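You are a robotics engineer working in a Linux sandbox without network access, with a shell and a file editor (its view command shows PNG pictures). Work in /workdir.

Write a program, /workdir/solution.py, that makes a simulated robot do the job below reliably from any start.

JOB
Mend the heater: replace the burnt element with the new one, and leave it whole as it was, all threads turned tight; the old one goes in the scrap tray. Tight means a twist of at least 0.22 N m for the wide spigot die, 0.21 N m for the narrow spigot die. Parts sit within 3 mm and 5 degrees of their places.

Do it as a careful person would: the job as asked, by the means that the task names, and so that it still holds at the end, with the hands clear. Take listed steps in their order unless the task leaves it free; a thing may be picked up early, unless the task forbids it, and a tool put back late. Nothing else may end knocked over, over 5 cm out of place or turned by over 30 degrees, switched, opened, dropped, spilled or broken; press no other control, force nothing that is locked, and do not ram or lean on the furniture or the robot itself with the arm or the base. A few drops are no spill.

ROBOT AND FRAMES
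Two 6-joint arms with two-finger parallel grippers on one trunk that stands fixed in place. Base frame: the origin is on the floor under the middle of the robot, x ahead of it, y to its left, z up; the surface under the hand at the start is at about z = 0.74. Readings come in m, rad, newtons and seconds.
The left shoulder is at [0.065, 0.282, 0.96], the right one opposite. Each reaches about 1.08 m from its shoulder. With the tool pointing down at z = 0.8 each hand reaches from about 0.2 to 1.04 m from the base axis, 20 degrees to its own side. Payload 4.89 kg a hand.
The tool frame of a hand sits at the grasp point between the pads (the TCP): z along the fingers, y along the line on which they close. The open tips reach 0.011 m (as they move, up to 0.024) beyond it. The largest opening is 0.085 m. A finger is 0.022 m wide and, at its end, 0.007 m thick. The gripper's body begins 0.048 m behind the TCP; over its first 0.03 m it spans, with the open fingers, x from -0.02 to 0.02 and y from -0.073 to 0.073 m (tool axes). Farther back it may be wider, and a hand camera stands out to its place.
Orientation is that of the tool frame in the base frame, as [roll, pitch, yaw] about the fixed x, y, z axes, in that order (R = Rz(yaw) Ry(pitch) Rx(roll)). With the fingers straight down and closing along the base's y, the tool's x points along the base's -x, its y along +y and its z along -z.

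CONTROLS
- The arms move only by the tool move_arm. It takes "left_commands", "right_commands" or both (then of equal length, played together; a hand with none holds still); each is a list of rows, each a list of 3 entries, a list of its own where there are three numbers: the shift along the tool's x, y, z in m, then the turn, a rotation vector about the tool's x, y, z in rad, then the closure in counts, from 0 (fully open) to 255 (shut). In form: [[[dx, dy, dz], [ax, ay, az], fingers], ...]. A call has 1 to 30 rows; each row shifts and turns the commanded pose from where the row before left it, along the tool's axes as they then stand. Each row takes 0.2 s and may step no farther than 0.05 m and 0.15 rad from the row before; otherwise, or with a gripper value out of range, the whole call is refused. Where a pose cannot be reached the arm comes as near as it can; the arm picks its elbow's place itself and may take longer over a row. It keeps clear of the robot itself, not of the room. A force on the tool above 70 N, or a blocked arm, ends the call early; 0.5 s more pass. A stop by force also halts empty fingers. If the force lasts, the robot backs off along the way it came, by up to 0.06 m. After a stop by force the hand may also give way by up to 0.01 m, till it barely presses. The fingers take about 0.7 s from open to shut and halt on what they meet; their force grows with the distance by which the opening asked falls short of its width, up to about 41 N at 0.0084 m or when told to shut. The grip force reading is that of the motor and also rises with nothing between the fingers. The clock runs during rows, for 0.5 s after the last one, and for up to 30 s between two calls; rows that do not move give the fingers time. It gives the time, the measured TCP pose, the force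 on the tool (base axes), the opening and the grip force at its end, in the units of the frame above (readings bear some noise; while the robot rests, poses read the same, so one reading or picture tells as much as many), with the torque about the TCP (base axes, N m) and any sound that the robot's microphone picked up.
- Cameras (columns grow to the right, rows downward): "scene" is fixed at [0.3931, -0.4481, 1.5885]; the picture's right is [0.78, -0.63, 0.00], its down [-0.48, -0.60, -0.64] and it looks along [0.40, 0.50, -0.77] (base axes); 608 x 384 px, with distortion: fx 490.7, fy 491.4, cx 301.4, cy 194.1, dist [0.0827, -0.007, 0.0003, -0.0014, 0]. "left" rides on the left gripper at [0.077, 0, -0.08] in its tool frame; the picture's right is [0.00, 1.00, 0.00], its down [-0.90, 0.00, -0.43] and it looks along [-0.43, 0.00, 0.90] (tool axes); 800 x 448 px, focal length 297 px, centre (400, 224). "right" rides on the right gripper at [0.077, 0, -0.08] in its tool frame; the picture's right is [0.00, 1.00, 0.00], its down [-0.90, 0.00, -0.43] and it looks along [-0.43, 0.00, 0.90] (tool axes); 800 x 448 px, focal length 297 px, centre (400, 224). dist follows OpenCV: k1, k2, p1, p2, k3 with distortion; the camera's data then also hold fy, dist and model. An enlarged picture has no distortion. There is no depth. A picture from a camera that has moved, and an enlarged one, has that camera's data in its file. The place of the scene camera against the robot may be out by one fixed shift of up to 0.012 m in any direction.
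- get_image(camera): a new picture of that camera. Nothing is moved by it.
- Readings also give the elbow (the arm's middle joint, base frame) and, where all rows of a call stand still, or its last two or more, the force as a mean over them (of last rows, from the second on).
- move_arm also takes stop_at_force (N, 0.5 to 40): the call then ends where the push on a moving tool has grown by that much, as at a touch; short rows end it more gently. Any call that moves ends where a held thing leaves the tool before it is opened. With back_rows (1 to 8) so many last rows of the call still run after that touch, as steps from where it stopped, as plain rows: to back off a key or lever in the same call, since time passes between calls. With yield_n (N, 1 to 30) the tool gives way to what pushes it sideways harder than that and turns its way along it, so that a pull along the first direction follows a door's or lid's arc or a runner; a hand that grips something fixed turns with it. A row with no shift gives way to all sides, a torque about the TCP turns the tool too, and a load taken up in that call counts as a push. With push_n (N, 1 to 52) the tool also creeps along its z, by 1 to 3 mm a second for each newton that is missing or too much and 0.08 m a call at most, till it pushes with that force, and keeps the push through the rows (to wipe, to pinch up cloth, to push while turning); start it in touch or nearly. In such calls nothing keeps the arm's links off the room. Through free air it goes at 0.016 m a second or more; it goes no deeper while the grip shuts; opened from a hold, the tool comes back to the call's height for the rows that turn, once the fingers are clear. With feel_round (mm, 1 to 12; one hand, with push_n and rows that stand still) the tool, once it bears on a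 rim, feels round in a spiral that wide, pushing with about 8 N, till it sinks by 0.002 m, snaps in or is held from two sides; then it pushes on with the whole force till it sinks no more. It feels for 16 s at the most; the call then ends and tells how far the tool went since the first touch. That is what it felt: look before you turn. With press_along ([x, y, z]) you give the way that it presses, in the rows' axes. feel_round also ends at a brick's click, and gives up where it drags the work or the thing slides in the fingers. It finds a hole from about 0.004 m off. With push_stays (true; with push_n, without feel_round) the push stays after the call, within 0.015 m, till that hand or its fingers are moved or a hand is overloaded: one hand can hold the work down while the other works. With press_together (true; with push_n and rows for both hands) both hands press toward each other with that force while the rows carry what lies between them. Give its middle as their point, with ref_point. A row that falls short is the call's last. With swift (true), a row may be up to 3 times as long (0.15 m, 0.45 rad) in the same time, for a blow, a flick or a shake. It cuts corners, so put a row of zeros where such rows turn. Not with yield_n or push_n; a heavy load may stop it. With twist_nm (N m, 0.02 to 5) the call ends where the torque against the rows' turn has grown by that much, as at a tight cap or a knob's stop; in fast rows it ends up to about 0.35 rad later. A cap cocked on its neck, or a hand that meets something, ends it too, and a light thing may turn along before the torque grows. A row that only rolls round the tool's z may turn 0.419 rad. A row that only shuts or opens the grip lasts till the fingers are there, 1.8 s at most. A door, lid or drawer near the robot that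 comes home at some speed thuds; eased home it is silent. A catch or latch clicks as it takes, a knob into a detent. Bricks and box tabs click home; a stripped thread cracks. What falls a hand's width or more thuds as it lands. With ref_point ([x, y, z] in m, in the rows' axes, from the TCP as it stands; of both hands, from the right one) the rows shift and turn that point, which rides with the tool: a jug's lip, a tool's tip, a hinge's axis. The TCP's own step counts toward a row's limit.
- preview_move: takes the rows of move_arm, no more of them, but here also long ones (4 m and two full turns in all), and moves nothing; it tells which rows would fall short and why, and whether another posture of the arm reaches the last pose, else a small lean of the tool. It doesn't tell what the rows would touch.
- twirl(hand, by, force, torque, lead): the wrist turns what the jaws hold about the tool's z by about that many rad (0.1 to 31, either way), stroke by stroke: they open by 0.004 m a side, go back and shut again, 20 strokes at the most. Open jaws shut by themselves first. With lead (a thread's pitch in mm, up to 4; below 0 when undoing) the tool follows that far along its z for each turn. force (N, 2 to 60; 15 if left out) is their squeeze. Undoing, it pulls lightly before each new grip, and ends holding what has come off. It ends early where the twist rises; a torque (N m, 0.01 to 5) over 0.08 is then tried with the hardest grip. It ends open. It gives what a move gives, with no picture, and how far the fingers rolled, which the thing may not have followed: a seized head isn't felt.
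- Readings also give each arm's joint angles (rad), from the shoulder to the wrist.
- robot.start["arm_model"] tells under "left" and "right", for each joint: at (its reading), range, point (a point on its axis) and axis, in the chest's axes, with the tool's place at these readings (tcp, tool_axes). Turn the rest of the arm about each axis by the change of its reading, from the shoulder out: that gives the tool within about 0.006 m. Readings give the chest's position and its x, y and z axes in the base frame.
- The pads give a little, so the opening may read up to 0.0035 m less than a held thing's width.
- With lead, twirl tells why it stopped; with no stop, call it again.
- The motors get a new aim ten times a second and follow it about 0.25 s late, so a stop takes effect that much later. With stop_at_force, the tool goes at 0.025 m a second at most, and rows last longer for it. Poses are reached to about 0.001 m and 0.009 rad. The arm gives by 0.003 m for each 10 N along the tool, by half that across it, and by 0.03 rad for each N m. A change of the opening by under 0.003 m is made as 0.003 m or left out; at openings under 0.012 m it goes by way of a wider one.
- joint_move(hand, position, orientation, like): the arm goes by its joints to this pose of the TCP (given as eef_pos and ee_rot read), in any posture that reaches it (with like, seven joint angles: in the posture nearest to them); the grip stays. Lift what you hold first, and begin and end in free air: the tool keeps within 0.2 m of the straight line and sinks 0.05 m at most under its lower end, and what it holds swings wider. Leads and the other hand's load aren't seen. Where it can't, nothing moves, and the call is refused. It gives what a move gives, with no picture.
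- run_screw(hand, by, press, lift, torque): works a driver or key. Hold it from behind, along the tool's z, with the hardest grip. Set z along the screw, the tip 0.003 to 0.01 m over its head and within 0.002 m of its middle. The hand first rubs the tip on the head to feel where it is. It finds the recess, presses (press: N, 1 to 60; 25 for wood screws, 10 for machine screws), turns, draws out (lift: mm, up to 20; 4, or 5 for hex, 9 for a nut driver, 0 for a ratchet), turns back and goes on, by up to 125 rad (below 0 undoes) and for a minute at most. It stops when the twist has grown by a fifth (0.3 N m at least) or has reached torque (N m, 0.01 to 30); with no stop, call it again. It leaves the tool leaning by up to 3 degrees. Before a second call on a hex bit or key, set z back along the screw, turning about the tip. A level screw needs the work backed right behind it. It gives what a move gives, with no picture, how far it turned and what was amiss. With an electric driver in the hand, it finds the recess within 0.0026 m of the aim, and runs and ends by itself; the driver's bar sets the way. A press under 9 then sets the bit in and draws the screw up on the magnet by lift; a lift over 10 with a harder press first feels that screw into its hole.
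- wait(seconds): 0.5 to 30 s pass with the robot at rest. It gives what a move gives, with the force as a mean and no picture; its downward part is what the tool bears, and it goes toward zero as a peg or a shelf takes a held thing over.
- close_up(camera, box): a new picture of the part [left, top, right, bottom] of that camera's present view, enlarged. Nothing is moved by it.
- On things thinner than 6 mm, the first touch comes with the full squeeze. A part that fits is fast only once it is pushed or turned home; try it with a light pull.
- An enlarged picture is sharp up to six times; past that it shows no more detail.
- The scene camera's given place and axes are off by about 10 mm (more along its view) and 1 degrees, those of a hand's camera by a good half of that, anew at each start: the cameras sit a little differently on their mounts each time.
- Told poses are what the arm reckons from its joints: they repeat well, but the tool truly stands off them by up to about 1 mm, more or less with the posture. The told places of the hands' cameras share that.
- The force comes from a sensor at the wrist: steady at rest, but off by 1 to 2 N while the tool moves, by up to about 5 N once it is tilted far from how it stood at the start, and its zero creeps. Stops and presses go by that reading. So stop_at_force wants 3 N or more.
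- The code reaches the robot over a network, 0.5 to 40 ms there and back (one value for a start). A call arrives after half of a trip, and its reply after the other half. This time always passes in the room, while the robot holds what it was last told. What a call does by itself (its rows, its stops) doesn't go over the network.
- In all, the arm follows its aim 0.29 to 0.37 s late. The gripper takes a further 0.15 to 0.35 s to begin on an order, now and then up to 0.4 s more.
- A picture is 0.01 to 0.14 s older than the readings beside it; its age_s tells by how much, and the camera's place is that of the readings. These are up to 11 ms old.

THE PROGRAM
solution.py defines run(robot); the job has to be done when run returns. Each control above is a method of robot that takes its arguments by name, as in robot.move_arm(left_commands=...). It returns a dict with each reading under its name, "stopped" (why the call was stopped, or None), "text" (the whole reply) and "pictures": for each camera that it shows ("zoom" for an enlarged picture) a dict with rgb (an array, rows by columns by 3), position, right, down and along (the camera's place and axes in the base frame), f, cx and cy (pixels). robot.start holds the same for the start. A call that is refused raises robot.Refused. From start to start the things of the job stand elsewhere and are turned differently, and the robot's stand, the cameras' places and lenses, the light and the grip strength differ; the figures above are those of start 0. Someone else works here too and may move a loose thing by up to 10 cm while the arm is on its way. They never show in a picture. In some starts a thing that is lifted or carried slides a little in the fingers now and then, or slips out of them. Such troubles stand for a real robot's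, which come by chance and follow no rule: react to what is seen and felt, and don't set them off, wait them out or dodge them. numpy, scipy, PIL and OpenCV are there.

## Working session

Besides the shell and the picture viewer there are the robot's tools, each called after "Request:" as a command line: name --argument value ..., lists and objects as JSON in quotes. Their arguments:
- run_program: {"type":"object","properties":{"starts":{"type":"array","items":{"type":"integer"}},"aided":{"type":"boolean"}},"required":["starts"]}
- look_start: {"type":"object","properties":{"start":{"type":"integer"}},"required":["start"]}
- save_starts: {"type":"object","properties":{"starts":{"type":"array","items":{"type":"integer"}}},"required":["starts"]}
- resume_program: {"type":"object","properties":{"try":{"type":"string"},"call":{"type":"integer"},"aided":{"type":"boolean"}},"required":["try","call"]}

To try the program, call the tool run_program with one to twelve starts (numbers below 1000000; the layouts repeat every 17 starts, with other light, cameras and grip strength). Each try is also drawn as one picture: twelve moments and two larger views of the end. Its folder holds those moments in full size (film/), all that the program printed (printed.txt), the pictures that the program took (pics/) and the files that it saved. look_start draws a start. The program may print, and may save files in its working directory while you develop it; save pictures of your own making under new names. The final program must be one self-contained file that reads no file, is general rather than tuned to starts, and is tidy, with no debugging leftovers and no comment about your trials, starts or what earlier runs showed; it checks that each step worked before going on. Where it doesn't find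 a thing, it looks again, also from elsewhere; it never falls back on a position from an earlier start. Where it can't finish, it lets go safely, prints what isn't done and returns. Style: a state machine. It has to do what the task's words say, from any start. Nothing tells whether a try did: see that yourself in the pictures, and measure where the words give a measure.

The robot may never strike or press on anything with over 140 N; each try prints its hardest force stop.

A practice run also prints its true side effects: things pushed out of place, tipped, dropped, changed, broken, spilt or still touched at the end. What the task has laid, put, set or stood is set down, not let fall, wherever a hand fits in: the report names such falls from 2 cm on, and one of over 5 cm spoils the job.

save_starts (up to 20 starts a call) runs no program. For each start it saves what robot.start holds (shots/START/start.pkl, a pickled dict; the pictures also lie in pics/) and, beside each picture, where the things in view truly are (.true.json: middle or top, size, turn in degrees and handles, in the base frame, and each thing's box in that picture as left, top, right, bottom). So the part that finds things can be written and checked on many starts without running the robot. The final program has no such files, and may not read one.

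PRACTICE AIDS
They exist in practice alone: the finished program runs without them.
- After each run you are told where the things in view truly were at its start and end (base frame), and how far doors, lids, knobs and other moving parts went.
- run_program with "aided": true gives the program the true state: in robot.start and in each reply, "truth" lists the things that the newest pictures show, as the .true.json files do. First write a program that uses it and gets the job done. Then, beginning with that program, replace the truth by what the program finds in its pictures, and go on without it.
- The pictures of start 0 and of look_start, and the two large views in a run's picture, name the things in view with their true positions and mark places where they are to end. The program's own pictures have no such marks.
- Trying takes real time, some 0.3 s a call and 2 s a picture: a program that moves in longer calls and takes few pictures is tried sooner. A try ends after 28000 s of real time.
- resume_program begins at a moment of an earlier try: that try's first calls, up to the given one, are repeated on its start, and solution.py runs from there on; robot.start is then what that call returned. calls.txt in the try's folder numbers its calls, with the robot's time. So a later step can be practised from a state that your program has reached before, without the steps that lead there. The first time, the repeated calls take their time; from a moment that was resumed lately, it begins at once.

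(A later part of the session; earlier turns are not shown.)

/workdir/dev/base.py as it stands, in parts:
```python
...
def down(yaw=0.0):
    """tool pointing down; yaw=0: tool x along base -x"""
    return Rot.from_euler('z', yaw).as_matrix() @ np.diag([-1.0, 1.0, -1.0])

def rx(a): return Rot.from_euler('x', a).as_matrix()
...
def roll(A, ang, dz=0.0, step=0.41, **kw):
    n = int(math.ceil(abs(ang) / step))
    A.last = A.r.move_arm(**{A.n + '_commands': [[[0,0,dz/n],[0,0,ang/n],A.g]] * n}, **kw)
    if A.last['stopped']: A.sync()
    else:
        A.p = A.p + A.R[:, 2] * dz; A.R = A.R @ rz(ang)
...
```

Request:
resume_program --try "007_start1" --call 231 --aided true

```text
start 1: the program ran to its end; ended at 515 s after 117 calls; force stops 0; side effects: rw wide is still touched; picture: runs/009_start1/film.png
truly, at the start (base frame, m): element middle [0.747, -0.241, 0.76], turned 87.0 degrees; flat plate half middle [0.684, 0.063, 0.799], turned -90.0 degrees; perforated heat shield middle [0.684, -0.028, 0.799], turned -90.0 degrees; wide spigot die middle [0.684, 0.04, 0.819], turned -90.0 degrees; narrow spigot die middle [0.684, 0.106, 0.819], turned -90.0 degrees; burnt element middle [0.684, 0.047, 0.796], turned -90.0 degrees; scrap top [0.599, -0.203, 0.754], turned -90.0 degrees; scrap tray middle [0.599, -0.203, 0.762], turned -90.0 degrees; grooved plate half middle [0.684, 0.041, 0.797], turned -90.0 degrees; rework kit board middle [0.694, 0.042, 0.765], turned -90.0 degrees; rework kit leaflet middle [0.977, 0.079, 0.873], turned -90.0 degrees
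truly, at the end (base frame, m): element middle [0.684, 0.048, 0.796], turned -91.0 degrees; flat plate half middle [0.684, 0.064, 0.799], turned -90.0 degrees; perforated heat shield middle [0.684, -0.027, 0.8], turned -90.0 degrees; wide spigot die middle [0.684, 0.041, 0.819], turned -138.0 degrees; narrow spigot die middle [0.761, 0.24, 0.765], turned -89.0 degrees; burnt element middle [0.599, -0.202, 0.764], turned -90.0 degrees; scrap top [0.599, -0.203, 0.754], turned -90.0 degrees; grooved plate half middle [0.684, 0.042, 0.797], turned -90.0 degrees; rework kit board middle [0.694, 0.042, 0.765], turned -90.0 degrees; scrap tray middle [0.599, -0.203, 0.762], turned -90.0 degrees; rework kit leaflet middle [0.977, 0.079, 0.873], turned -90.0 degrees
.06, -0.02, -0.01] 
   truth perforated heat shield [0.685, -0.027, 0.8] -90.0 0 [0.788, 0.811]
   truth grooved plate half [0.685, 0.041, 0.797] -89.0 0 [0.78, 0.814]
   truth perforated heat shield [0.683, -0.027, 0.8] -90.0 0 [0.788, 0.811]
   truth grooved plate half [0.684, 0.042, 0.797] -90.0 0 [0.78, 0.814]
   truth wide spigot die [0.685, 0.039, 0.832] -62.0 1 [0.817, 0.847]
   truth grooved plate half [0.684, 0.042, 0.797] -90.0 0 [0.78, 0.814]
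seat 451.6 [0.6843, 0.0399, 0.8505] F [0.1, 0.1, -1.1] T [-0.02, 0.02, 0.0] 
seat 452.5 [0.6843, 0.0399, 0.8492] F [0.1, 0.5, -1.0] T [-0.09, 0.03, 0.0] 
seat 453.4 [0.6841, 0.0403, 0.8486] F [-0.8, 1.1, 1.9] T [-0.05, 0.08, 0.0] 
seat 454.3 [0.6837, 0.0405, 0.8482] F [-1.6, 1.4, 4.2] T [-0.02, 0.1, 0.0] 
   truth wide spigot die [0.685, 0.04, 0.828] -62.0 1 [0.813, 0.843]
turned 458.4 [0.6834, 0.0399, 0.8434] F [-2.6, 0.3, -2.4] T [0.14, 0.3, 0.05] 
closed 465.0 [0.6841, 0.0401, 0.8445] F [-0.4, 0.4, -0.5] T [-0.06, -0.02, 0.02] 
   truth wide spigot die [0.684, 0.04, 0.823] 0.0 0 [0.808, 0.838]
turned 468.3 [0.6843, 0.0408, 0.8436] F [-0.4, 2.7, 2.8] T [0.08, 0.1, 0.05] 
closed 475.3 [0.684, 0.0398, 0.8433] F [-0.2, 1.1, -0.3] T [-0.16, -0.02, -0.01] 
   truth wide spigot die [0.685, 0.04, 0.822] 62.0 0 [0.807, 0.837]
turned 479.4 [0.6839, 0.0404, 0.8425] F [0.1, 0.4, 0.3] T [0.01, 0.11, 0.05] 
closed 486.0 [0.6839, 0.0402, 0.8426] F [-0.1, 0.9, 2.3] T [-0.12, 0.05, 0.0] 
turned 490.1 [0.6843, 0.0404, 0.8414] F [1.1, -0.1, 3.2] T [-0.01, 0.22, 0.03] 
closed 496.8 [0.6839, 0.0402, 0.8408] F [-0.2, 0.5, 0.1] T [-0.08, 0.01, -0.03] 
turned 501.0 [0.6842, 0.0404, 0.8398] F [0.4, 0.2, 0.1] T [0.22, 0.11, 0.05] 
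closed 507.6 [0.6842, 0.0399, 0.8396] F [0.0, 0.5, 0.1] T [-0.1, 0.02, 0.0] 
turned 508.7 [0.6842, 0.0396, 0.8396] F [-1.0, 1.1, 0.4] T [-0.07, -0.2, -0.42] stopped in row 3 (left hand): the torque grew by the amount asked; the commanded pose is n
   truth wide spigot die [0.685, 0.04, 0.819] -140.0 0 [0.804, 0.834]
   truth grooved plate half [0.685, 0.041, 0.797] -89.0 0 [0.78, 0.814]
2.449
closed 513.1 [0.684, 0.0406, 0.8401] F [0.3, -2.4, 0.0] T [-0.24, -0.01, 0.01] 
tight 3.042 514.0 [0.6838, 0.0407, 0.8401] F [-1.4, 0.0, -0.2] T [-0.2, -0.06, 0.14] 
tight 3.016 514.9 [0.6838, 0.0407, 0.8401] F [-4.1, 1.2, 0.3] T [-0.23, -0.05, 0.48] 
   truth wide spigot die [0.684, 0.041, 0.819] -138.0 0 [0.804, 0.834]
   truth grooved plate half [0.684, 0.042, 0.797] -90.0 0 [0.78, 0.814]
real 275.4916920661926
```

```bash
cd /workdir/runs/009* && pwd && cut -c1-170 printed.txt | head -58
```

```text
/workdir/runs/009_start1
   truth perforated heat shield [0.685, -0.028, 0.8] -90.0 0 [0.788, 0.811]
   truth grooved plate half [0.684, 0.041, 0.797] -89.0 0 [0.78, 0.814]
L over 382.4 [0.6832, 0.0615, 0.8806] F [0.9, -0.3, -0.5] T [-0.06, 0.07, -0.07] 
L at 385.3 [0.6843, 0.0315, 0.8334] F [1.2, -0.9, -0.8] T [-0.01, 0.09, -0.11] 
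[0.6845     0.03086988 0.83013282]
L push 386.6 [0.6843, 0.0312, 0.8303] F [1.1, 0.0, -0.1] T [-0.04, 0.08, -0.08] 
L push 387.9 [0.6844, 0.0313, 0.8288] F [0.7, -0.6, 3.2] T [-0.01, 0.15, -0.1] 
L push 389.2 [0.6844, 0.0313, 0.8287] F [-0.3, -0.3, 7.9] T [-0.1, 0.18, -0.09] 
L push 390.5 [0.6844, 0.0314, 0.8287] F [-1.9, 0.0, 14.6] T [-0.1, 0.21, -0.08] 
L push 391.8 [0.6844, 0.0315, 0.8286] F [-3.4, 0.0, 20.9] T [-0.13, 0.26, -0.07] 
L push 393.1 [0.6844, 0.0315, 0.8286] F [-4.9, 0.2, 27.6] T [-0.15, 0.29, -0.12] 
L push 394.4 [0.6844, 0.0316, 0.8285] F [-6.2, -2.0, 33.9] T [-0.25, 0.34, -0.07] 
pull [-6.1, -2.1, 33.8] 396.2 [0.6391, -0.1875, 0.8735] F [-0.6, 0.4, 0.7] T [-0.05, -0.09, 0.0] 
pull [-6.1, -2.3, 34.0] 397.1 [0.6395, -0.1876, 0.875] F [-0.2, 0.5, 0.5] T [-0.07, -0.03, -0.02] 
pull [-6.1, -2.4, 33.7] 398.0 [0.6393, -0.1875, 0.8762] F [-0.3, 0.7, 0.3] T [-0.09, -0.04, -0.01] 
pull [-5.9, -2.3, 33.5] 398.9 [0.6398, -0.1876, 0.8778] F [-0.2, 0.5, 0.0] T [-0.06, -0.02, -0.01] 
   truth perforated heat shield [0.685, -0.027, 0.8] -90.0 0 [0.788, 0.811]
   truth grooved plate half [0.685, 0.041, 0.797] -89.0 0 [0.78, 0.814]
   truth perforated heat shield [0.683, -0.027, 0.8] -90.0 0 [0.788, 0.811]
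   truth grooved plate half [0.684, 0.042, 0.797] -90.0 0 [0.78, 0.814]
   truth wide spigot die [0.685, 0.039, 0.832] -62.0 1 [0.817, 0.847]
   truth grooved plate half [0.684, 0.042, 0.797] -90.0 0 [0.78, 0.814]
seat 451.6 [0.6843, 0.0399, 0.8505] F [0.1, 0.1, -1.1] T [-0.02, 0.02, 0.0] 
seat 452.5 [0.6843, 0.0399, 0.8492] F [0.1, 0.5, -1.0] T [-0.09, 0.03, 0.0] 
seat 453.4 [0.6841, 0.0403, 0.8486] F [-0.8, 1.1, 1.9] T [-0.05, 0.08, 0.0] 
seat 454.3 [0.6837, 0.0405, 0.8482] F [-1.6, 1.4, 4.2] T [-0.02, 0.1, 0.0] 
   truth wide spigot die [0.685, 0.04, 0.828] -62.0 1 [0.813, 0.843]
turned 458.4 [0.6834, 0.0399, 0.8434] F [-2.6, 0.3, -2.4] T [0.14, 0.3, 0.05] 
closed 465.0 [0.6841, 0.0401, 0.8445] F [-0.4, 0.4, -0.5] T [-0.06, -0.02, 0.02] 
   truth wide spigot die [0.684, 0.04, 0.823] 0.0 0 [0.808, 0.838]
turned 468.3 [0.6843, 0.0408, 0.8436] F [-0.4, 2.7, 2.8] T [0.08, 0.1, 0.05] 
closed 475.3 [0.684, 0.0398, 0.8433] F [-0.2, 1.1, -0.3] T [-0.16, -0.02, -0.01] 
   truth wide spigot die [0.685, 0.04, 0.822] 62.0 0 [0.807, 0.837]
turned 479.4 [0.6839, 0.0404, 0.8425] F [0.1, 0.4, 0.3] T [0.01, 0.11, 0.05] 
closed 486.0 [0.6839, 0.0402, 0.8426] F [-0.1, 0.9, 2.3] T [-0.12, 0.05, 0.0] 
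turned 490.1 [0.6843, 0.0404, 0.8414] F [1.1, -0.1, 3.2] T [-0.01, 0.22, 0.03] 
closed 496.8 [0.6839, 0.0402, 0.8408] F [-0.2, 0.5, 0.1] T [-0.08, 0.01, -0.03] 
turned 501.0 [0.6842, 0.0404, 0.8398] F [0.4, 0.2, 0.1] T [0.22, 0.11, 0.05] 
closed 507.6 [0.6842, 0.0399, 0.8396] F [0.0, 0.5, 0.1] T [-0.1, 0.02, 0.0] 
turned 508.7 [0.6842, 0.0396, 0.8396] F [-1.0, 1.1, 0.4] T [-0.07, -0.2, -0.42] stopped in row 3 (left hand): the torque grew by the amount asked; the commanded pose is n
   truth wide spigot die [0.685, 0.04, 0.819] -140.0 0 [0.804, 0.834]
   truth grooved plate half [0.685, 0.041, 0.797] -89.0 0 [0.78, 0.814]
2.449
closed 513.1 [0.684, 0.0406, 0.8401] F [0.3, -2.4, 0.0] T [-0.24, -0.01, 0.01] 
tight 3.042 514.0 [0.6838, 0.0407, 0.8401] F [-1.4, 0.0, -0.2] T [-0.2, -0.06, 0.14] 
tight 3.016 514.9 [0.6838, 0.0407, 0.8401] F [-4.1, 1.2, 0.3] T [-0.23, -0.05, 0.48] 
   truth wide spigot die [0.684, 0.041, 0.819] -138.0 0 [0.804, 0.834]
   truth grooved plate half [0.684, 0.042, 0.797] -90.0 0 [0.78, 0.814]
real 275.4916920661926
```

```bash
cd /workdir
python3 - <<'EOF'
import pickle, glob, numpy as np
from scipy.spatial.transform import Rotation as Rot
np.set_printoptions(precision=4, suppress=True)
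def mount(rep, pic, h):
    R = Rot.from_euler('xyz', rep[h+'_ee_rot']).as_matrix(); p = np.array(rep[h+'_eef_pos'])
    C = np.stack([pic['right'], pic['down'], pic['along']], 1)
    return R.T @ (pic['position'] - p), (R.T @ C)[:, 2], (R.T @ C)[:, 0]
for f in sorted(glob.glob('runs/002_start1/h*.pkl'))[:8] + sorted(glob.glob('runs/006_start1/flat*.pkl')):
    d = pickle.load(open(f, 'rb')); h = 'left' if 'flat' in f else 'right'
    if h + '_eef_pos' not in d['rep']: print(f, 'no readings', list(d['rep'])); continue
    print(f[-14:], *mount(d['rep'], d['pic'], h), d['pic']['f'], d['pic']['cx'], d['pic']['cy'])
for s in range(0, 17, 3):
    d = pickle.load(open(f'shots/{s}/start.pkl', 'rb'))
    for h in ['left', 'right']: print(s, h, *mount(d, d['pictures'][h], h), 'dist' in d['pictures'][h])
EOF
```

```text
runs/002_start1/h0.pkl no readings ['stopped', 'text', 'taken', 'truth']
runs/002_start1/h1.pkl no readings ['stopped', 'text', 'taken', 'truth']
runs/002_start1/h2.pkl no readings ['stopped', 'text', 'taken', 'truth']
runs/002_start1/h3.pkl no readings ['stopped', 'text', 'taken', 'truth']
runs/002_start1/h4.pkl no readings ['stopped', 'text', 'taken', 'truth']
runs/002_start1/h5.pkl no readings ['stopped', 'text', 'taken', 'truth']
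runs/002_start1/hz0.pkl no readings ['stopped', 'text', '1.87 times; it has an f, cx and cy of its own', 'truth']
runs/002_start1/hz1.pkl no readings ['stopped', 'text', '1.87 times; it has an f, cx and cy of its own', 'truth']
runs/006_start1/flat_above.pkl no readings ['stopped', 'text', 'taken', 'truth']
runs/006_start1/flat_held.pkl no readings ['stopped', 'text', 'taken', 'truth']
runs/006_start1/flat_open.pkl no readings ['stopped', 'text', 'taken', 'truth']
runs/006_start1/flat_parked.pkl no readings ['stopped', 'text', 'taken', 'truth']
0 left [ 0.0761 -0.001  -0.0793] [-0.4303  0.0007  0.9027] [-0.0005  1.     -0.001 ] False
0 right [ 0.0762 -0.001  -0.0806] [-0.4308  0.0013  0.9024] [-0.      1.     -0.0014] False
3 left [ 0.0759 -0.0009 -0.0793] [-0.4312 -0.0011  0.9022] [0.0009 1.     0.0016] False
3 right [ 0.076  -0.0007 -0.0809] [-0.4301 -0.0004  0.9027] [0.0007 1.     0.0008] False
6 left [ 0.0759 -0.0005 -0.0794] [-0.4309 -0.0001  0.9025] [0.0017 1.     0.0009] False
6 right [ 0.076  -0.0009 -0.0808] [-0.4316  0.0009  0.9021] [ 0.0006  1.     -0.0006] False
9 left [ 0.0762 -0.0005 -0.0792] [-0.4306 -0.0011  0.9025] [-0.0008  1.      0.0009] False
9 right [ 0.0758 -0.001  -0.0812] [-0.4296 -0.0003  0.903 ] [-0.0014  1.     -0.0003] False
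12 left [ 0.0784 -0.0008 -0.0783] [-0.4307  0.0013  0.9024] [ 0.0013  1.     -0.0008] False
12 right [ 0.0761 -0.0012 -0.0806] [-0.4307  0.001   0.9025] [ 0.0008  1.     -0.0007] False
15 left [ 0.0761 -0.0009 -0.0791] [-0.4302 -0.0015  0.9028] [-0.0006  1.      0.0014] False
15 right [ 0.0762 -0.0011 -0.0806] [-0.4322  0.0005  0.9018] [ 0.0004  1.     -0.0003] False
```

```bash
cd /workdir && python3 - <<'EOF'
import pickle, glob, numpy as np
from scipy.spatial.transform import Rotation as Rot
np.set_printoptions(precision=4, suppress=True)
rd=[([0.7039, -0.0096, 0.8796],[-3.141, 0.0, 3.14]),([0.7043, 0.0807, 0.8797],[-3.138, 0.0, 3.14]),([0.6834, 0.0107, 0.8801],[-3.142, 0.002, -1.575]),([0.6836, 0.1012, 0.8797],[-3.142, 0.0, -1.575]),([0.6836, -0.0286, 0.8796],[-3.141, -0.002, 1.566]),([0.684, 0.0611, 0.8797],[3.142, 0.002, 1.567])]
for k,(p,e) in enumerate(rd):
  for n in ['h','hz']:
    d=pickle.load(open(f'runs/002_start1/{n}{k}.pkl','rb')); pic=d['pic']
    R = Rot.from_euler('xyz', e).as_matrix(); C = np.stack([pic['right'], pic['down'], pic['along']], 1)
    print(k, R.T@(pic['position']-p), (R.T@C)[:,2], (R.T@C)[:,0], pic['f'], pic['cx'], pic['cy'], pic['age_s'])
print(d['rep']['text'])
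d=pickle.load(open(f'runs/002_start1/h0.pkl','rb')); print(d['rep']['text'], d['rep']['taken'])
for f,p,e,in [('flat_open',[0.6841, 0.0596, 0.8167],[3.138, 0.002, -1.574]),('flat_held',[0.6843, 0.0598, 0.8528],[3.138, 0.002, -1.574]),('wide_held',[0.6838, 0.0399, 0.8763],[3.14, 0.002, -0.646])]:
    pic=pickle.load(open(f'runs/006_start1/{f}.pkl','rb'))['pic']
    R = Rot.from_euler('xyz', e).as_matrix(); C = np.stack([pic['right'], pic['down'], pic['along']], 1)
    print(f, R.T@(pic['position']-p), (R.T@C)[:,2], (R.T@C)[:,0])
EOF
```

```text
0 [ 0.0762 -0.001  -0.0806] [-0.4299  0.0003  0.9029] [-0.0013  1.     -0.001 ] 297.2 400.0 224.0 0.135
0 [ 0.0764 -0.0008 -0.0807] [-0.4298  0.0003  0.903 ] [-0.0012  1.     -0.001 ] 554.8 400.0 306.1 0.118
1 [ 0.0762 -0.0009 -0.0809] [-0.4298  0.0012  0.9029] [-0.0013  1.     -0.002 ] 297.2 400.0 224.0 0.11
1 [ 0.0762 -0.0009 -0.0808] [-0.4298  0.0014  0.9029] [-0.0013  1.     -0.0022] 554.8 400.0 306.1 0.14
2 [ 0.0758 -0.0008 -0.0807] [-0.4316 -0.0001  0.9021] [0.0002 1.     0.0002] 297.2 400.0 224.0 0.126
2 [ 0.0758 -0.0009 -0.0807] [-0.4317 -0.0002  0.902 ] [0.0002 1.     0.0003] 554.8 400.0 306.1 0.123
3 [ 0.0758 -0.0009 -0.0809] [-0.4309  0.0003  0.9024] [-0.0006  1.     -0.0008] 297.2 400.0 224.0 0.115
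3 [ 0.0757 -0.0009 -0.0809] [-0.4311  0.0002  0.9023] [-0.0006  1.     -0.0006] 554.8 400.0 306.1 0.112
4 [ 0.076  -0.0009 -0.0805] [-0.4302 -0.      0.9027] [-0.0008  1.     -0.0004] 297.2 400.0 224.0 0.124
4 [ 0.076  -0.0009 -0.0804] [-0.4303 -0.      0.9027] [-0.0009  1.     -0.0004] 554.8 400.0 306.1 0.131
5 [ 0.0762 -0.001  -0.0811] [-0.4289 -0.0003  0.9034] [0.0002 1.     0.0004] 297.2 400.0 224.0 0.113
5 [ 0.0762 -0.0011 -0.081 ] [-0.4287 -0.0003  0.9035] [0.0002 1.     0.0005] 554.8 400.0 306.1 0.119
1.87 times; it has an f, cx and cy of its own
taken 
flat_open [ 0.0758 -0.0011 -0.0791] [-0.4313  0.0003  0.9023] [-0.0005  1.     -0.0007]
flat_held [ 0.0761 -0.001  -0.0794] [-0.4316  0.0005  0.9021] [-0.0012  1.     -0.0011]
wide_held [ 0.0761 -0.0007 -0.0789] [-0.431  -0.0009  0.9025] [-0.0016  1.      0.0003]
```

```bash
cd /workdir && cat > dev/p0_head.py <<'EOF'
import math

import cv2
import numpy as np
from scipy.spatial.transform import Rotation

MM = 0.001


# ---------------------------------------------------------------- poses

def rot(axis, angle):
    return Rotation.from_rotvec(np.asarray(axis, float) * angle).as_matrix()


def pose(position=(0, 0, 0), rotation=None):
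    T = np.eye(4)
    T[:3, 3] = position
    if rotation is not None:
        T[:3, :3] = rotation
    return T


def flat_pose(x, y, z, yaw=0.0):
    return pose((x, y, z), rot((0, 0, 1), yaw))


def nudge(step):
    """The pose for a 6-vector of shift and rotation vector."""
    return pose(step[:3], Rotation.from_rotvec(step[3:]).as_matrix())


def offset(A, B):
    """The 6-vector that takes pose A to pose B, in A's axes."""
    D = inverse(A) @ B
    return np.r_[D[:3, 3], Rotation.from_matrix(D[:3, :3]).as_rotvec()]


def inverse(T):
    return pose(-T[:3, :3].T @ T[:3, 3], T[:3, :3].T)


def moved(T, shift):
    return pose(T[:3, 3] + shift, T[:3, :3])


def apply(T, points):
    return np.asarray(points, float) @ T[:3, :3].T + T[:3, 3]


def heading(T):
    return math.atan2(T[1, 0], T[0, 0])


def wrap(angle):
    return (angle + math.pi) % (2 * math.pi) - math.pi


def unit(v):
    return v / np.maximum(np.linalg.norm(v, axis=-1, keepdims=True), 1e-12)
EOF
cat > dev/p1_shape.py <<'EOF'


# ---------------------------------------------------------------- shapes

class Shape:
    """Edges, round rods and convex solids of a rigid thing. Built in mm, kept in m."""

    def __init__(self):
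        self.points = np.zeros((0, 3))
        self.tangents = np.zeros((0, 3))
        self.radii = np.zeros(0)
        self.solids = []
        self.corners = np.zeros((0, 3))
        self.labels = []  #DEV

    def _add(self, points, tangents, radius=0.0):
        self.points = np.vstack([self.points, points * MM])
        self.tangents = np.vstack([self.tangents, unit(tangents)])
        self.radii = np.r_[self.radii, np.full(len(points), radius * MM)]
        self.labels += [len(set(self.labels))] * len(points)  #DEV

    def line(self, a, b, radius=0.0, step=2.5):
        """A straight edge, or with a radius the two outlines of a rod."""
        a, b = np.array(a, float), np.array(b, float)
        n = max(1, round(np.linalg.norm(b - a) / step))
        points = a + np.outer((np.arange(n) + 0.5) / n, b - a)
        for r in {radius, -radius}:
            self._add(points, np.tile(b - a, (n, 1)), r)

    def rim(self, corners, z, closed=True):
        corners = [(x, y, z) for x, y in corners]
        for a, b in zip(corners, corners[1:] + corners[:closed]):
            self.line(a, b)

    def arc(self, x, y, z, r, start=0.0, sweep=2 * math.pi, radius=0.0, step=2.0):
        n = max(8, round(r * sweep / step))
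        a = start + sweep * (np.arange(n) + 0.5) / n
        c, s, zero = np.cos(a), np.sin(a), np.zeros(n)
        for side in {radius, -radius}:
            self._add(np.c_[x + r * c, y + r * s, zero + z], np.c_[-s, c, zero], side)

    def prism(self, corners, low, high):
        """A convex solid over an anticlockwise outline; it hides the edges behind it."""
        a = np.array(corners, float) * MM
        d = unit(np.roll(a, -1, 0) - a)
        normals = np.c_[d[:, 1], -d[:, 0], np.zeros(len(a))]
        sides = np.c_[normals, (normals[:, :2] * a).sum(1)]
        self.solids.append(np.vstack([sides, [0, 0, 1, high * MM], [0, 0, -1, -low * MM]]))
        for z in (low, high):
            self.corners = np.vstack([self.corners, np.c_[a, np.full(len(a), z * MM)]])

    def post(self, x, y, r, low, high):
        a = np.arange(16) * math.pi / 8
        self.prism(np.c_[x + r * np.cos(a), y + r * np.sin(a)], low, high)

    def join(self, other, T):
        self.points = np.vstack([self.points, apply(T, other.points)])
        self.tangents = np.vstack([self.tangents, other.tangents @ T[:3, :3].T])
        self.radii = np.r_[self.radii, other.radii]
        self.solids += [move_solid(T, s) for s in other.solids]
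        self.corners = np.vstack([self.corners, apply(T, other.corners)])
        self.labels += [l + 100 * (1 + max(self.labels + [-100]) // 100) for l in other.labels]  #DEV
        return self

    def seen_from(self, eye):
        """The edge points for an eye at this place in the shape's own frame."""
        sight = eye - self.points
        sight -= self.tangents * (sight * self.tangents).sum(1, keepdims=True)
        sine = np.abs(self.radii) / np.maximum(np.linalg.norm(sight, axis=1), 0.03)
        sight = unit(sight)
        across = np.cross(self.tangents, sight) * (self.radii * np.sqrt(1 - sine ** 2))[:, None]
        return self.points + across + sight * (np.abs(self.radii) * sine)[:, None]


def move_solid(T, planes):
    normals = planes[:, :3] @ T[:3, :3].T
    return np.c_[normals, planes[:, 3] + normals @ T[:3, 3]]


def hidden(points, eye, solids, skin):
    """Which points have a solid, grown by skin, between them and the eye."""
    out = np.zeros(len(points), bool)
    for planes in solids:
        outside = points @ planes[:, :3].T - planes[:, 3] - skin
        rate = (eye - points) @ planes[:, :3].T
        t = -outside / np.where(np.abs(rate) < 1e-9, 1e-9, rate)
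        enter = np.where(rate < 0, t, 0.0).max(1).clip(0)
        leave = np.where(rate >= 0, t, 1.0).min(1).clip(None, 1)
        out |= enter < leave
    return out


def box(x0, x1, y0, y1):
    return [(x0, y0), (x1, y0), (x1, y1), (x0, y1)]


def mirrored(half):
    """The anticlockwise outline whose left half, from tail to nose, is given."""
    return [(x, -y) for x, y in half] + half[::-1]
EOF
cat > dev/p2_parts.py <<'EOF'


def die_shape(r):
    s = Shape()
    s.arc(0, 0, 30, r - 2)
    s.arc(0, 0, 28, r)
    s.arc(0, 0, 0, r + 1)
    s.line((0, 0, 13), (0, 0, 28), radius=r)
    s.line((0, 0, 0), (0, 0, 11), radius=r + 1)
    s.post(0, 0, r, 0, 28)
    s.post(0, 0, r + 1, 0, 11)
    s.post(0, 0, r - 2, 28, 30)
    return s
EOF
cat > dev/p3_vision.py <<'EOF'


# ---------------------------------------------------------------- pictures and fitting

class View:
    """One picture of a hand's camera, with the solids that may stand in its way."""

    def __init__(self, picture, mount_error, blinds=()):
        self.rgb = picture["rgb"]
        axes = np.stack([picture["right"], picture["down"], picture["along"]], 1)
        self.told = pose(picture["position"], Rotation.from_matrix(axes).as_matrix())
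        self.camera = self.told @ mount_error
        self.focal = np.array([picture["f"], picture.get("fy", picture["f"])])
        self.centre = np.array([picture["cx"], picture["cy"]]) - 0.5
        self.dist = picture.get("dist")
        self.blinds = list(blinds)
        self.smooth = cv2.GaussianBlur(np.sqrt(self.rgb.astype(np.float32) + 8) * 16, (0, 0), 0.8)

    @property
    def eye(self):
        return self.camera[:3, 3]

    def project(self, points, camera=None):
        local = apply(inverse(self.camera if camera is None else camera), points)
        xy = local[..., :2] / np.maximum(local[..., 2:], 1e-3)
        if self.dist is not None:
            k1, k2, p1, p2, k3 = self.dist
            x, y = np.clip(xy[..., 0], -2, 2), np.clip(xy[..., 1], -2, 2)
            r2 = x * x + y * y
            k = 1 + r2 * (k1 + r2 * (k2 + r2 * k3))
            xy = np.stack([x * k + 2 * p1 * x * y + p2 * (r2 + 2 * x * x),
                           y * k + 2 * p2 * x * y + p1 * (r2 + 2 * y * y)], -1)
        return xy * self.focal + self.centre

    def inside(self, pixels, margin=3):
        h, w = self.rgb.shape[:2]
        return ((pixels > margin) & (pixels < (w - 1 - margin, h - 1 - margin))).all(-1)

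    def sample(self, pixels, image=None):
        pixels = np.clip(pixels, -9, 9000).astype(np.float32)
        return cv2.remap(self.smooth if image is None else image, pixels[..., 0], pixels[..., 1],
                         cv2.INTER_LINEAR, borderMode=cv2.BORDER_REPLICATE)


class Edges:
    """The edge points of a shape that a view shows, and the picture's edges beside them."""

    def __init__(self, view, shape, T, reach):
        eye = apply(inverse(T), view.eye)
        local = shape.seen_from(eye)
        world = apply(T, local)
        pixels = view.project(world)
        keep = view.inside(pixels)
        keep[keep] = ~(hidden(local[keep], eye, shape.solids, -0.4 * MM)
                       | hidden(world[keep], view.eye, view.blinds, 1.5 * MM))
        self.view, self.local, self.pixels = view, local[keep], pixels[keep]
        self.count = int(keep.sum())
        self.keep = keep  #DEV
        if self.count == 0:
            return
        world = world[keep]
        along = unit(view.project(world + shape.tangents[keep] @ T[:3, :3].T * 1e-4) - self.pixels)
        self.normals = np.c_[along[:, 1], -along[:, 0]]
        self.scale = view.focal[0] / apply(inverse(view.camera), world)[:, 2]
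        self._search(along, reach)

    def _search(self, along, reach):
        span = math.ceil(reach * np.median(self.scale)) + 2
        steps = np.arange(-span - 1, span + 1.25, 0.5)
        line = self.pixels[:, None] + steps[None, :, None] * self.normals[:, None]
        before, middle, after = (self.view.sample(line + k * along[:, None]) for k in (-1.2, 0, 1.2))
        profile = (before + middle + after) / 3
        slope = np.linalg.norm(profile[:, 2:] - profile[:, :-2], axis=2)
        slant = np.linalg.norm(after - before, axis=2)[:, 1:-1] / 2.4
        left, peak, right = slope[:, :-2], slope[:, 1:-1], slope[:, 2:]
        is_peak = (peak >= left) & (peak > right) & (peak > 2.0) & (slant[:, 1:-1] < 0.5 * peak + 1.0)
        where = steps[2:-2] + 0.25 * (right - left) / np.maximum(2 * peak - left - right, 1e-6) * is_peak
        strength = is_peak * peak ** 2 / (peak ** 2 + 6.0 ** 2)
        near = np.exp(-2.0 * (where / (reach * self.scale[:, None] + 1.5)) ** 2)
        best = (strength * near * peak ** 0.25).argmax(1)
        rows = np.arange(self.count)
        self.found = where[rows, best]
        self.strength = strength[rows, best]

    def misses(self, T, camera):
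        """How far the found edges lie from the shape's, in pixels."""
        shift = self.view.project(apply(T, self.local), camera) - self.pixels
        return self.found - (shift * self.normals).sum(1)


class Fit:
    """Fits a shape's pose to the edges in some views, and on request the camera's mount too.

    The spread says how far the pose may be from the guess, as six standard deviations in the
    shape's own axes. The quality is the share of the expected edges that the pictures bear out.
    """

    def __init__(self, shape, guess, views, spread, reach=3 * MM, mount_spread=None):
        self.shape, self.guess, self.views = shape, guess, views
        self.spread = np.r_[spread, [] if mount_spread is None else mount_spread]
        self.x = np.zeros(len(self.spread))
        self.mount_guess = inverse(views[0].told) @ views[0].camera
        reaches = []
        while reach > 0.6 * MM:
            reaches.append(reach)
            reach *= 0.7
        for reach in reaches + [0.6 * MM] * 2:
            self._improve(reach)
        self.pose = self._pose(self.x)
        edges = self._edges(0.6 * MM)
        self.count = sum(e.count for e in edges)
        hits = sum((e.strength * (np.abs(e.found) < 0.7 + 0.4 * MM * e.scale)).sum() for e in edges)
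        self.quality = hits / max(self.count, 1)
        self.share = self.count / len(views) / len(shape.points)

    def _pose(self, x):
        return self.guess @ nudge(x[:6])

    def _mount(self, x):
        return self.mount_guess @ nudge(x[6:]) if len(x) > 6 else self.mount_guess

    def _edges(self, reach):
        self.mount_error = self._mount(self.x)
        for view in self.views:
            view.camera = view.told @ self.mount_error
        edges = (Edges(view, self.shape, self._pose(self.x), reach) for view in self.views)
        return [e for e in edges if e.count]

    def _improve(self, reach):
        edges = self._edges(reach)
        if not edges:
            return

        def misses(x):
            T, mount = self._pose(x), self._mount(x)
            return np.concatenate([e.misses(T, e.view.told @ mount) for e in edges])

        scale = np.concatenate([e.scale for e in edges])
        strength = np.concatenate([e.strength for e in edges])
        r = misses(self.x)
        J = np.stack([(r - misses(self.x + 1e-6 * d)) / 1e-6 for d in np.eye(len(self.x))], 1)
        noise, width = 1.0 + 0.5 * MM * scale, 0.4 + 0.35 * reach * scale
        prior, step = self.spread ** -2.0, np.zeros(len(self.x))
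        for _ in range(5):
            weight = strength / noise ** 2 / (1 + ((r - J @ step) / width) ** 2) ** 2
            step = np.linalg.solve(J.T @ (J * weight[:, None]) + np.diag(prior),
                                   J.T @ (weight * r) - prior * self.x)
        self.x = self.x + step
EOF
cat > dev/lib.py <<'EOF'
import glob, pickle, os, sys
for _f in sorted(glob.glob('/workdir/dev/p[0-9]_*.py')): exec(compile(open(_f).read(), _f, 'exec'))
np.set_printoptions(precision=4, suppress=True, linewidth=160)
def loadpic(f): return pickle.load(open(f, 'rb'))['pic']
def overlay(view, items, scale=1, reach=0.6e-3):
    im = cv2.resize(view.rgb[..., ::-1], None, fx=scale, fy=scale, interpolation=cv2.INTER_CUBIC).copy()
    for shape, T in items:
        e = Edges(view, shape, T, reach)
        for i in range(e.count):
            ok = e.strength[i] > 0.3 and abs(e.found[i]) < 0.7 + 0.4e-3 * e.scale[i]
            p = ((e.pixels[i] + 0.5) * scale - 0.5) * 8
            cv2.circle(im, (int(p[0]), int(p[1])), 9, (0, 255, 0) if ok else (0, 0, 255), -1, cv2.LINE_AA, 3)
    return im
def rectify(view, T, z, x0, x1, y0, y1, res, grid=5):
    xs = np.arange(x0, x1, res); ys = np.arange(y1, y0, -res)
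    P = np.stack([*np.meshgrid(xs, ys), np.full((len(ys), len(xs)), z)], -1) * MM
    im = view.sample(view.project(apply(T, P)), view.rgb)[..., ::-1].copy()
    if grid:
        for x in range(int(math.ceil(x0 / grid)) * grid, int(x1), grid):
            for y in range(int(math.ceil(y0 / grid)) * grid, int(y1), grid):
                cv2.circle(im, (round((x - x0) / res), round((y1 - y) / res)), 1, (0, 0, 255) if x % 10 == 0 and y % 10 == 0 else (255, 0, 0), -1)
            if x % 10 == 0: cv2.putText(im, str(x), (round((x - x0) / res) - 10, 12), 0, 0.4, (0, 255, 255), 1)
        for y in range(int(math.ceil(y0 / 10)) * 10, int(y1), 10): cv2.putText(im, str(y), (0, round((y1 - y) / res) + 4), 0, 0.4, (0, 255, 255), 1)
    return im
def tile(ims, nc, f):
    h = max(i.shape[0] for i in ims); w = max(i.shape[1] for i in ims)
    ims = [np.pad(i, ((0, h - i.shape[0]), (0, w - i.shape[1]), (0, 0))) for i in ims]
    while len(ims) % nc: ims.append(np.zeros_like(ims[0]))
    cv2.imwrite(f, np.vstack([np.hstack(ims[i:i + nc]) for i in range(0, len(ims), nc)]))
EOF
cat > dev/t1.py <<'EOF'
exec(open('/workdir/dev/lib.py').read())
S = Shape().join(die_shape(20), pose((0, 0, 0.024))).join(die_shape(15), pose((0.066, 0, 0.024)))
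H = flat_pose(0.684, 0.040, 0.780, math.pi / 2)
fs = [f'/workdir/runs/002_start1/hz{k}.pkl' for k in range(6)] + [f'/workdir/runs/003_start1/s{k}.pkl' for k in (1,)]
views = [View(loadpic(f), np.eye(4)) for f in fs]
f = Fit(S, H, views, [.003, .003, .0001, 1e-4, 1e-4, .01], reach=0.008, mount_spread=[.005] * 3 + [.01] * 3)
f = Fit(S, f.pose, views, [.003, .003, .0001, 1e-4, 1e-4, .01], reach=0.003, mount_spread=[.005] * 3 + [.01] * 3)
print(f.quality, offset(H, f.pose), offset(np.eye(4), f.mount_error))
pickle.dump((f.mount_error, f.pose), open('/workdir/dev/cal1.pkl', 'wb'))
H = f.pose
g = lambda n: View(loadpic(f'/workdir/runs/007_start1/{n}.pkl'), f.mount_error)
tile([rectify(views[2], H, 30, -105, 0, -35, 35, 0.14), rectify(views[5], H, 24, 0, 105, -35, 35, 0.14),
      rectify(views[4], H, 24, -60, 45, -35, 35, 0.14), overlay(views[6], [(S, H)])[:, :750],
      rectify(g('g1'), H, 14, -105, 0, -35, 35, 0.14), rectify(g('g2'), H, 14, 0, 105, -35, 35, 0.14)], 2, '/tmp/a.png')
EOF
python3 dev/t1.py
```

```text
0.7448527 [ 0.0011  0.0003  0.0001  0.     -0.     -0.0024] [ 0.0055 -0.0014 -0.0029 -0.0162 -0.0068  0.0024]
```

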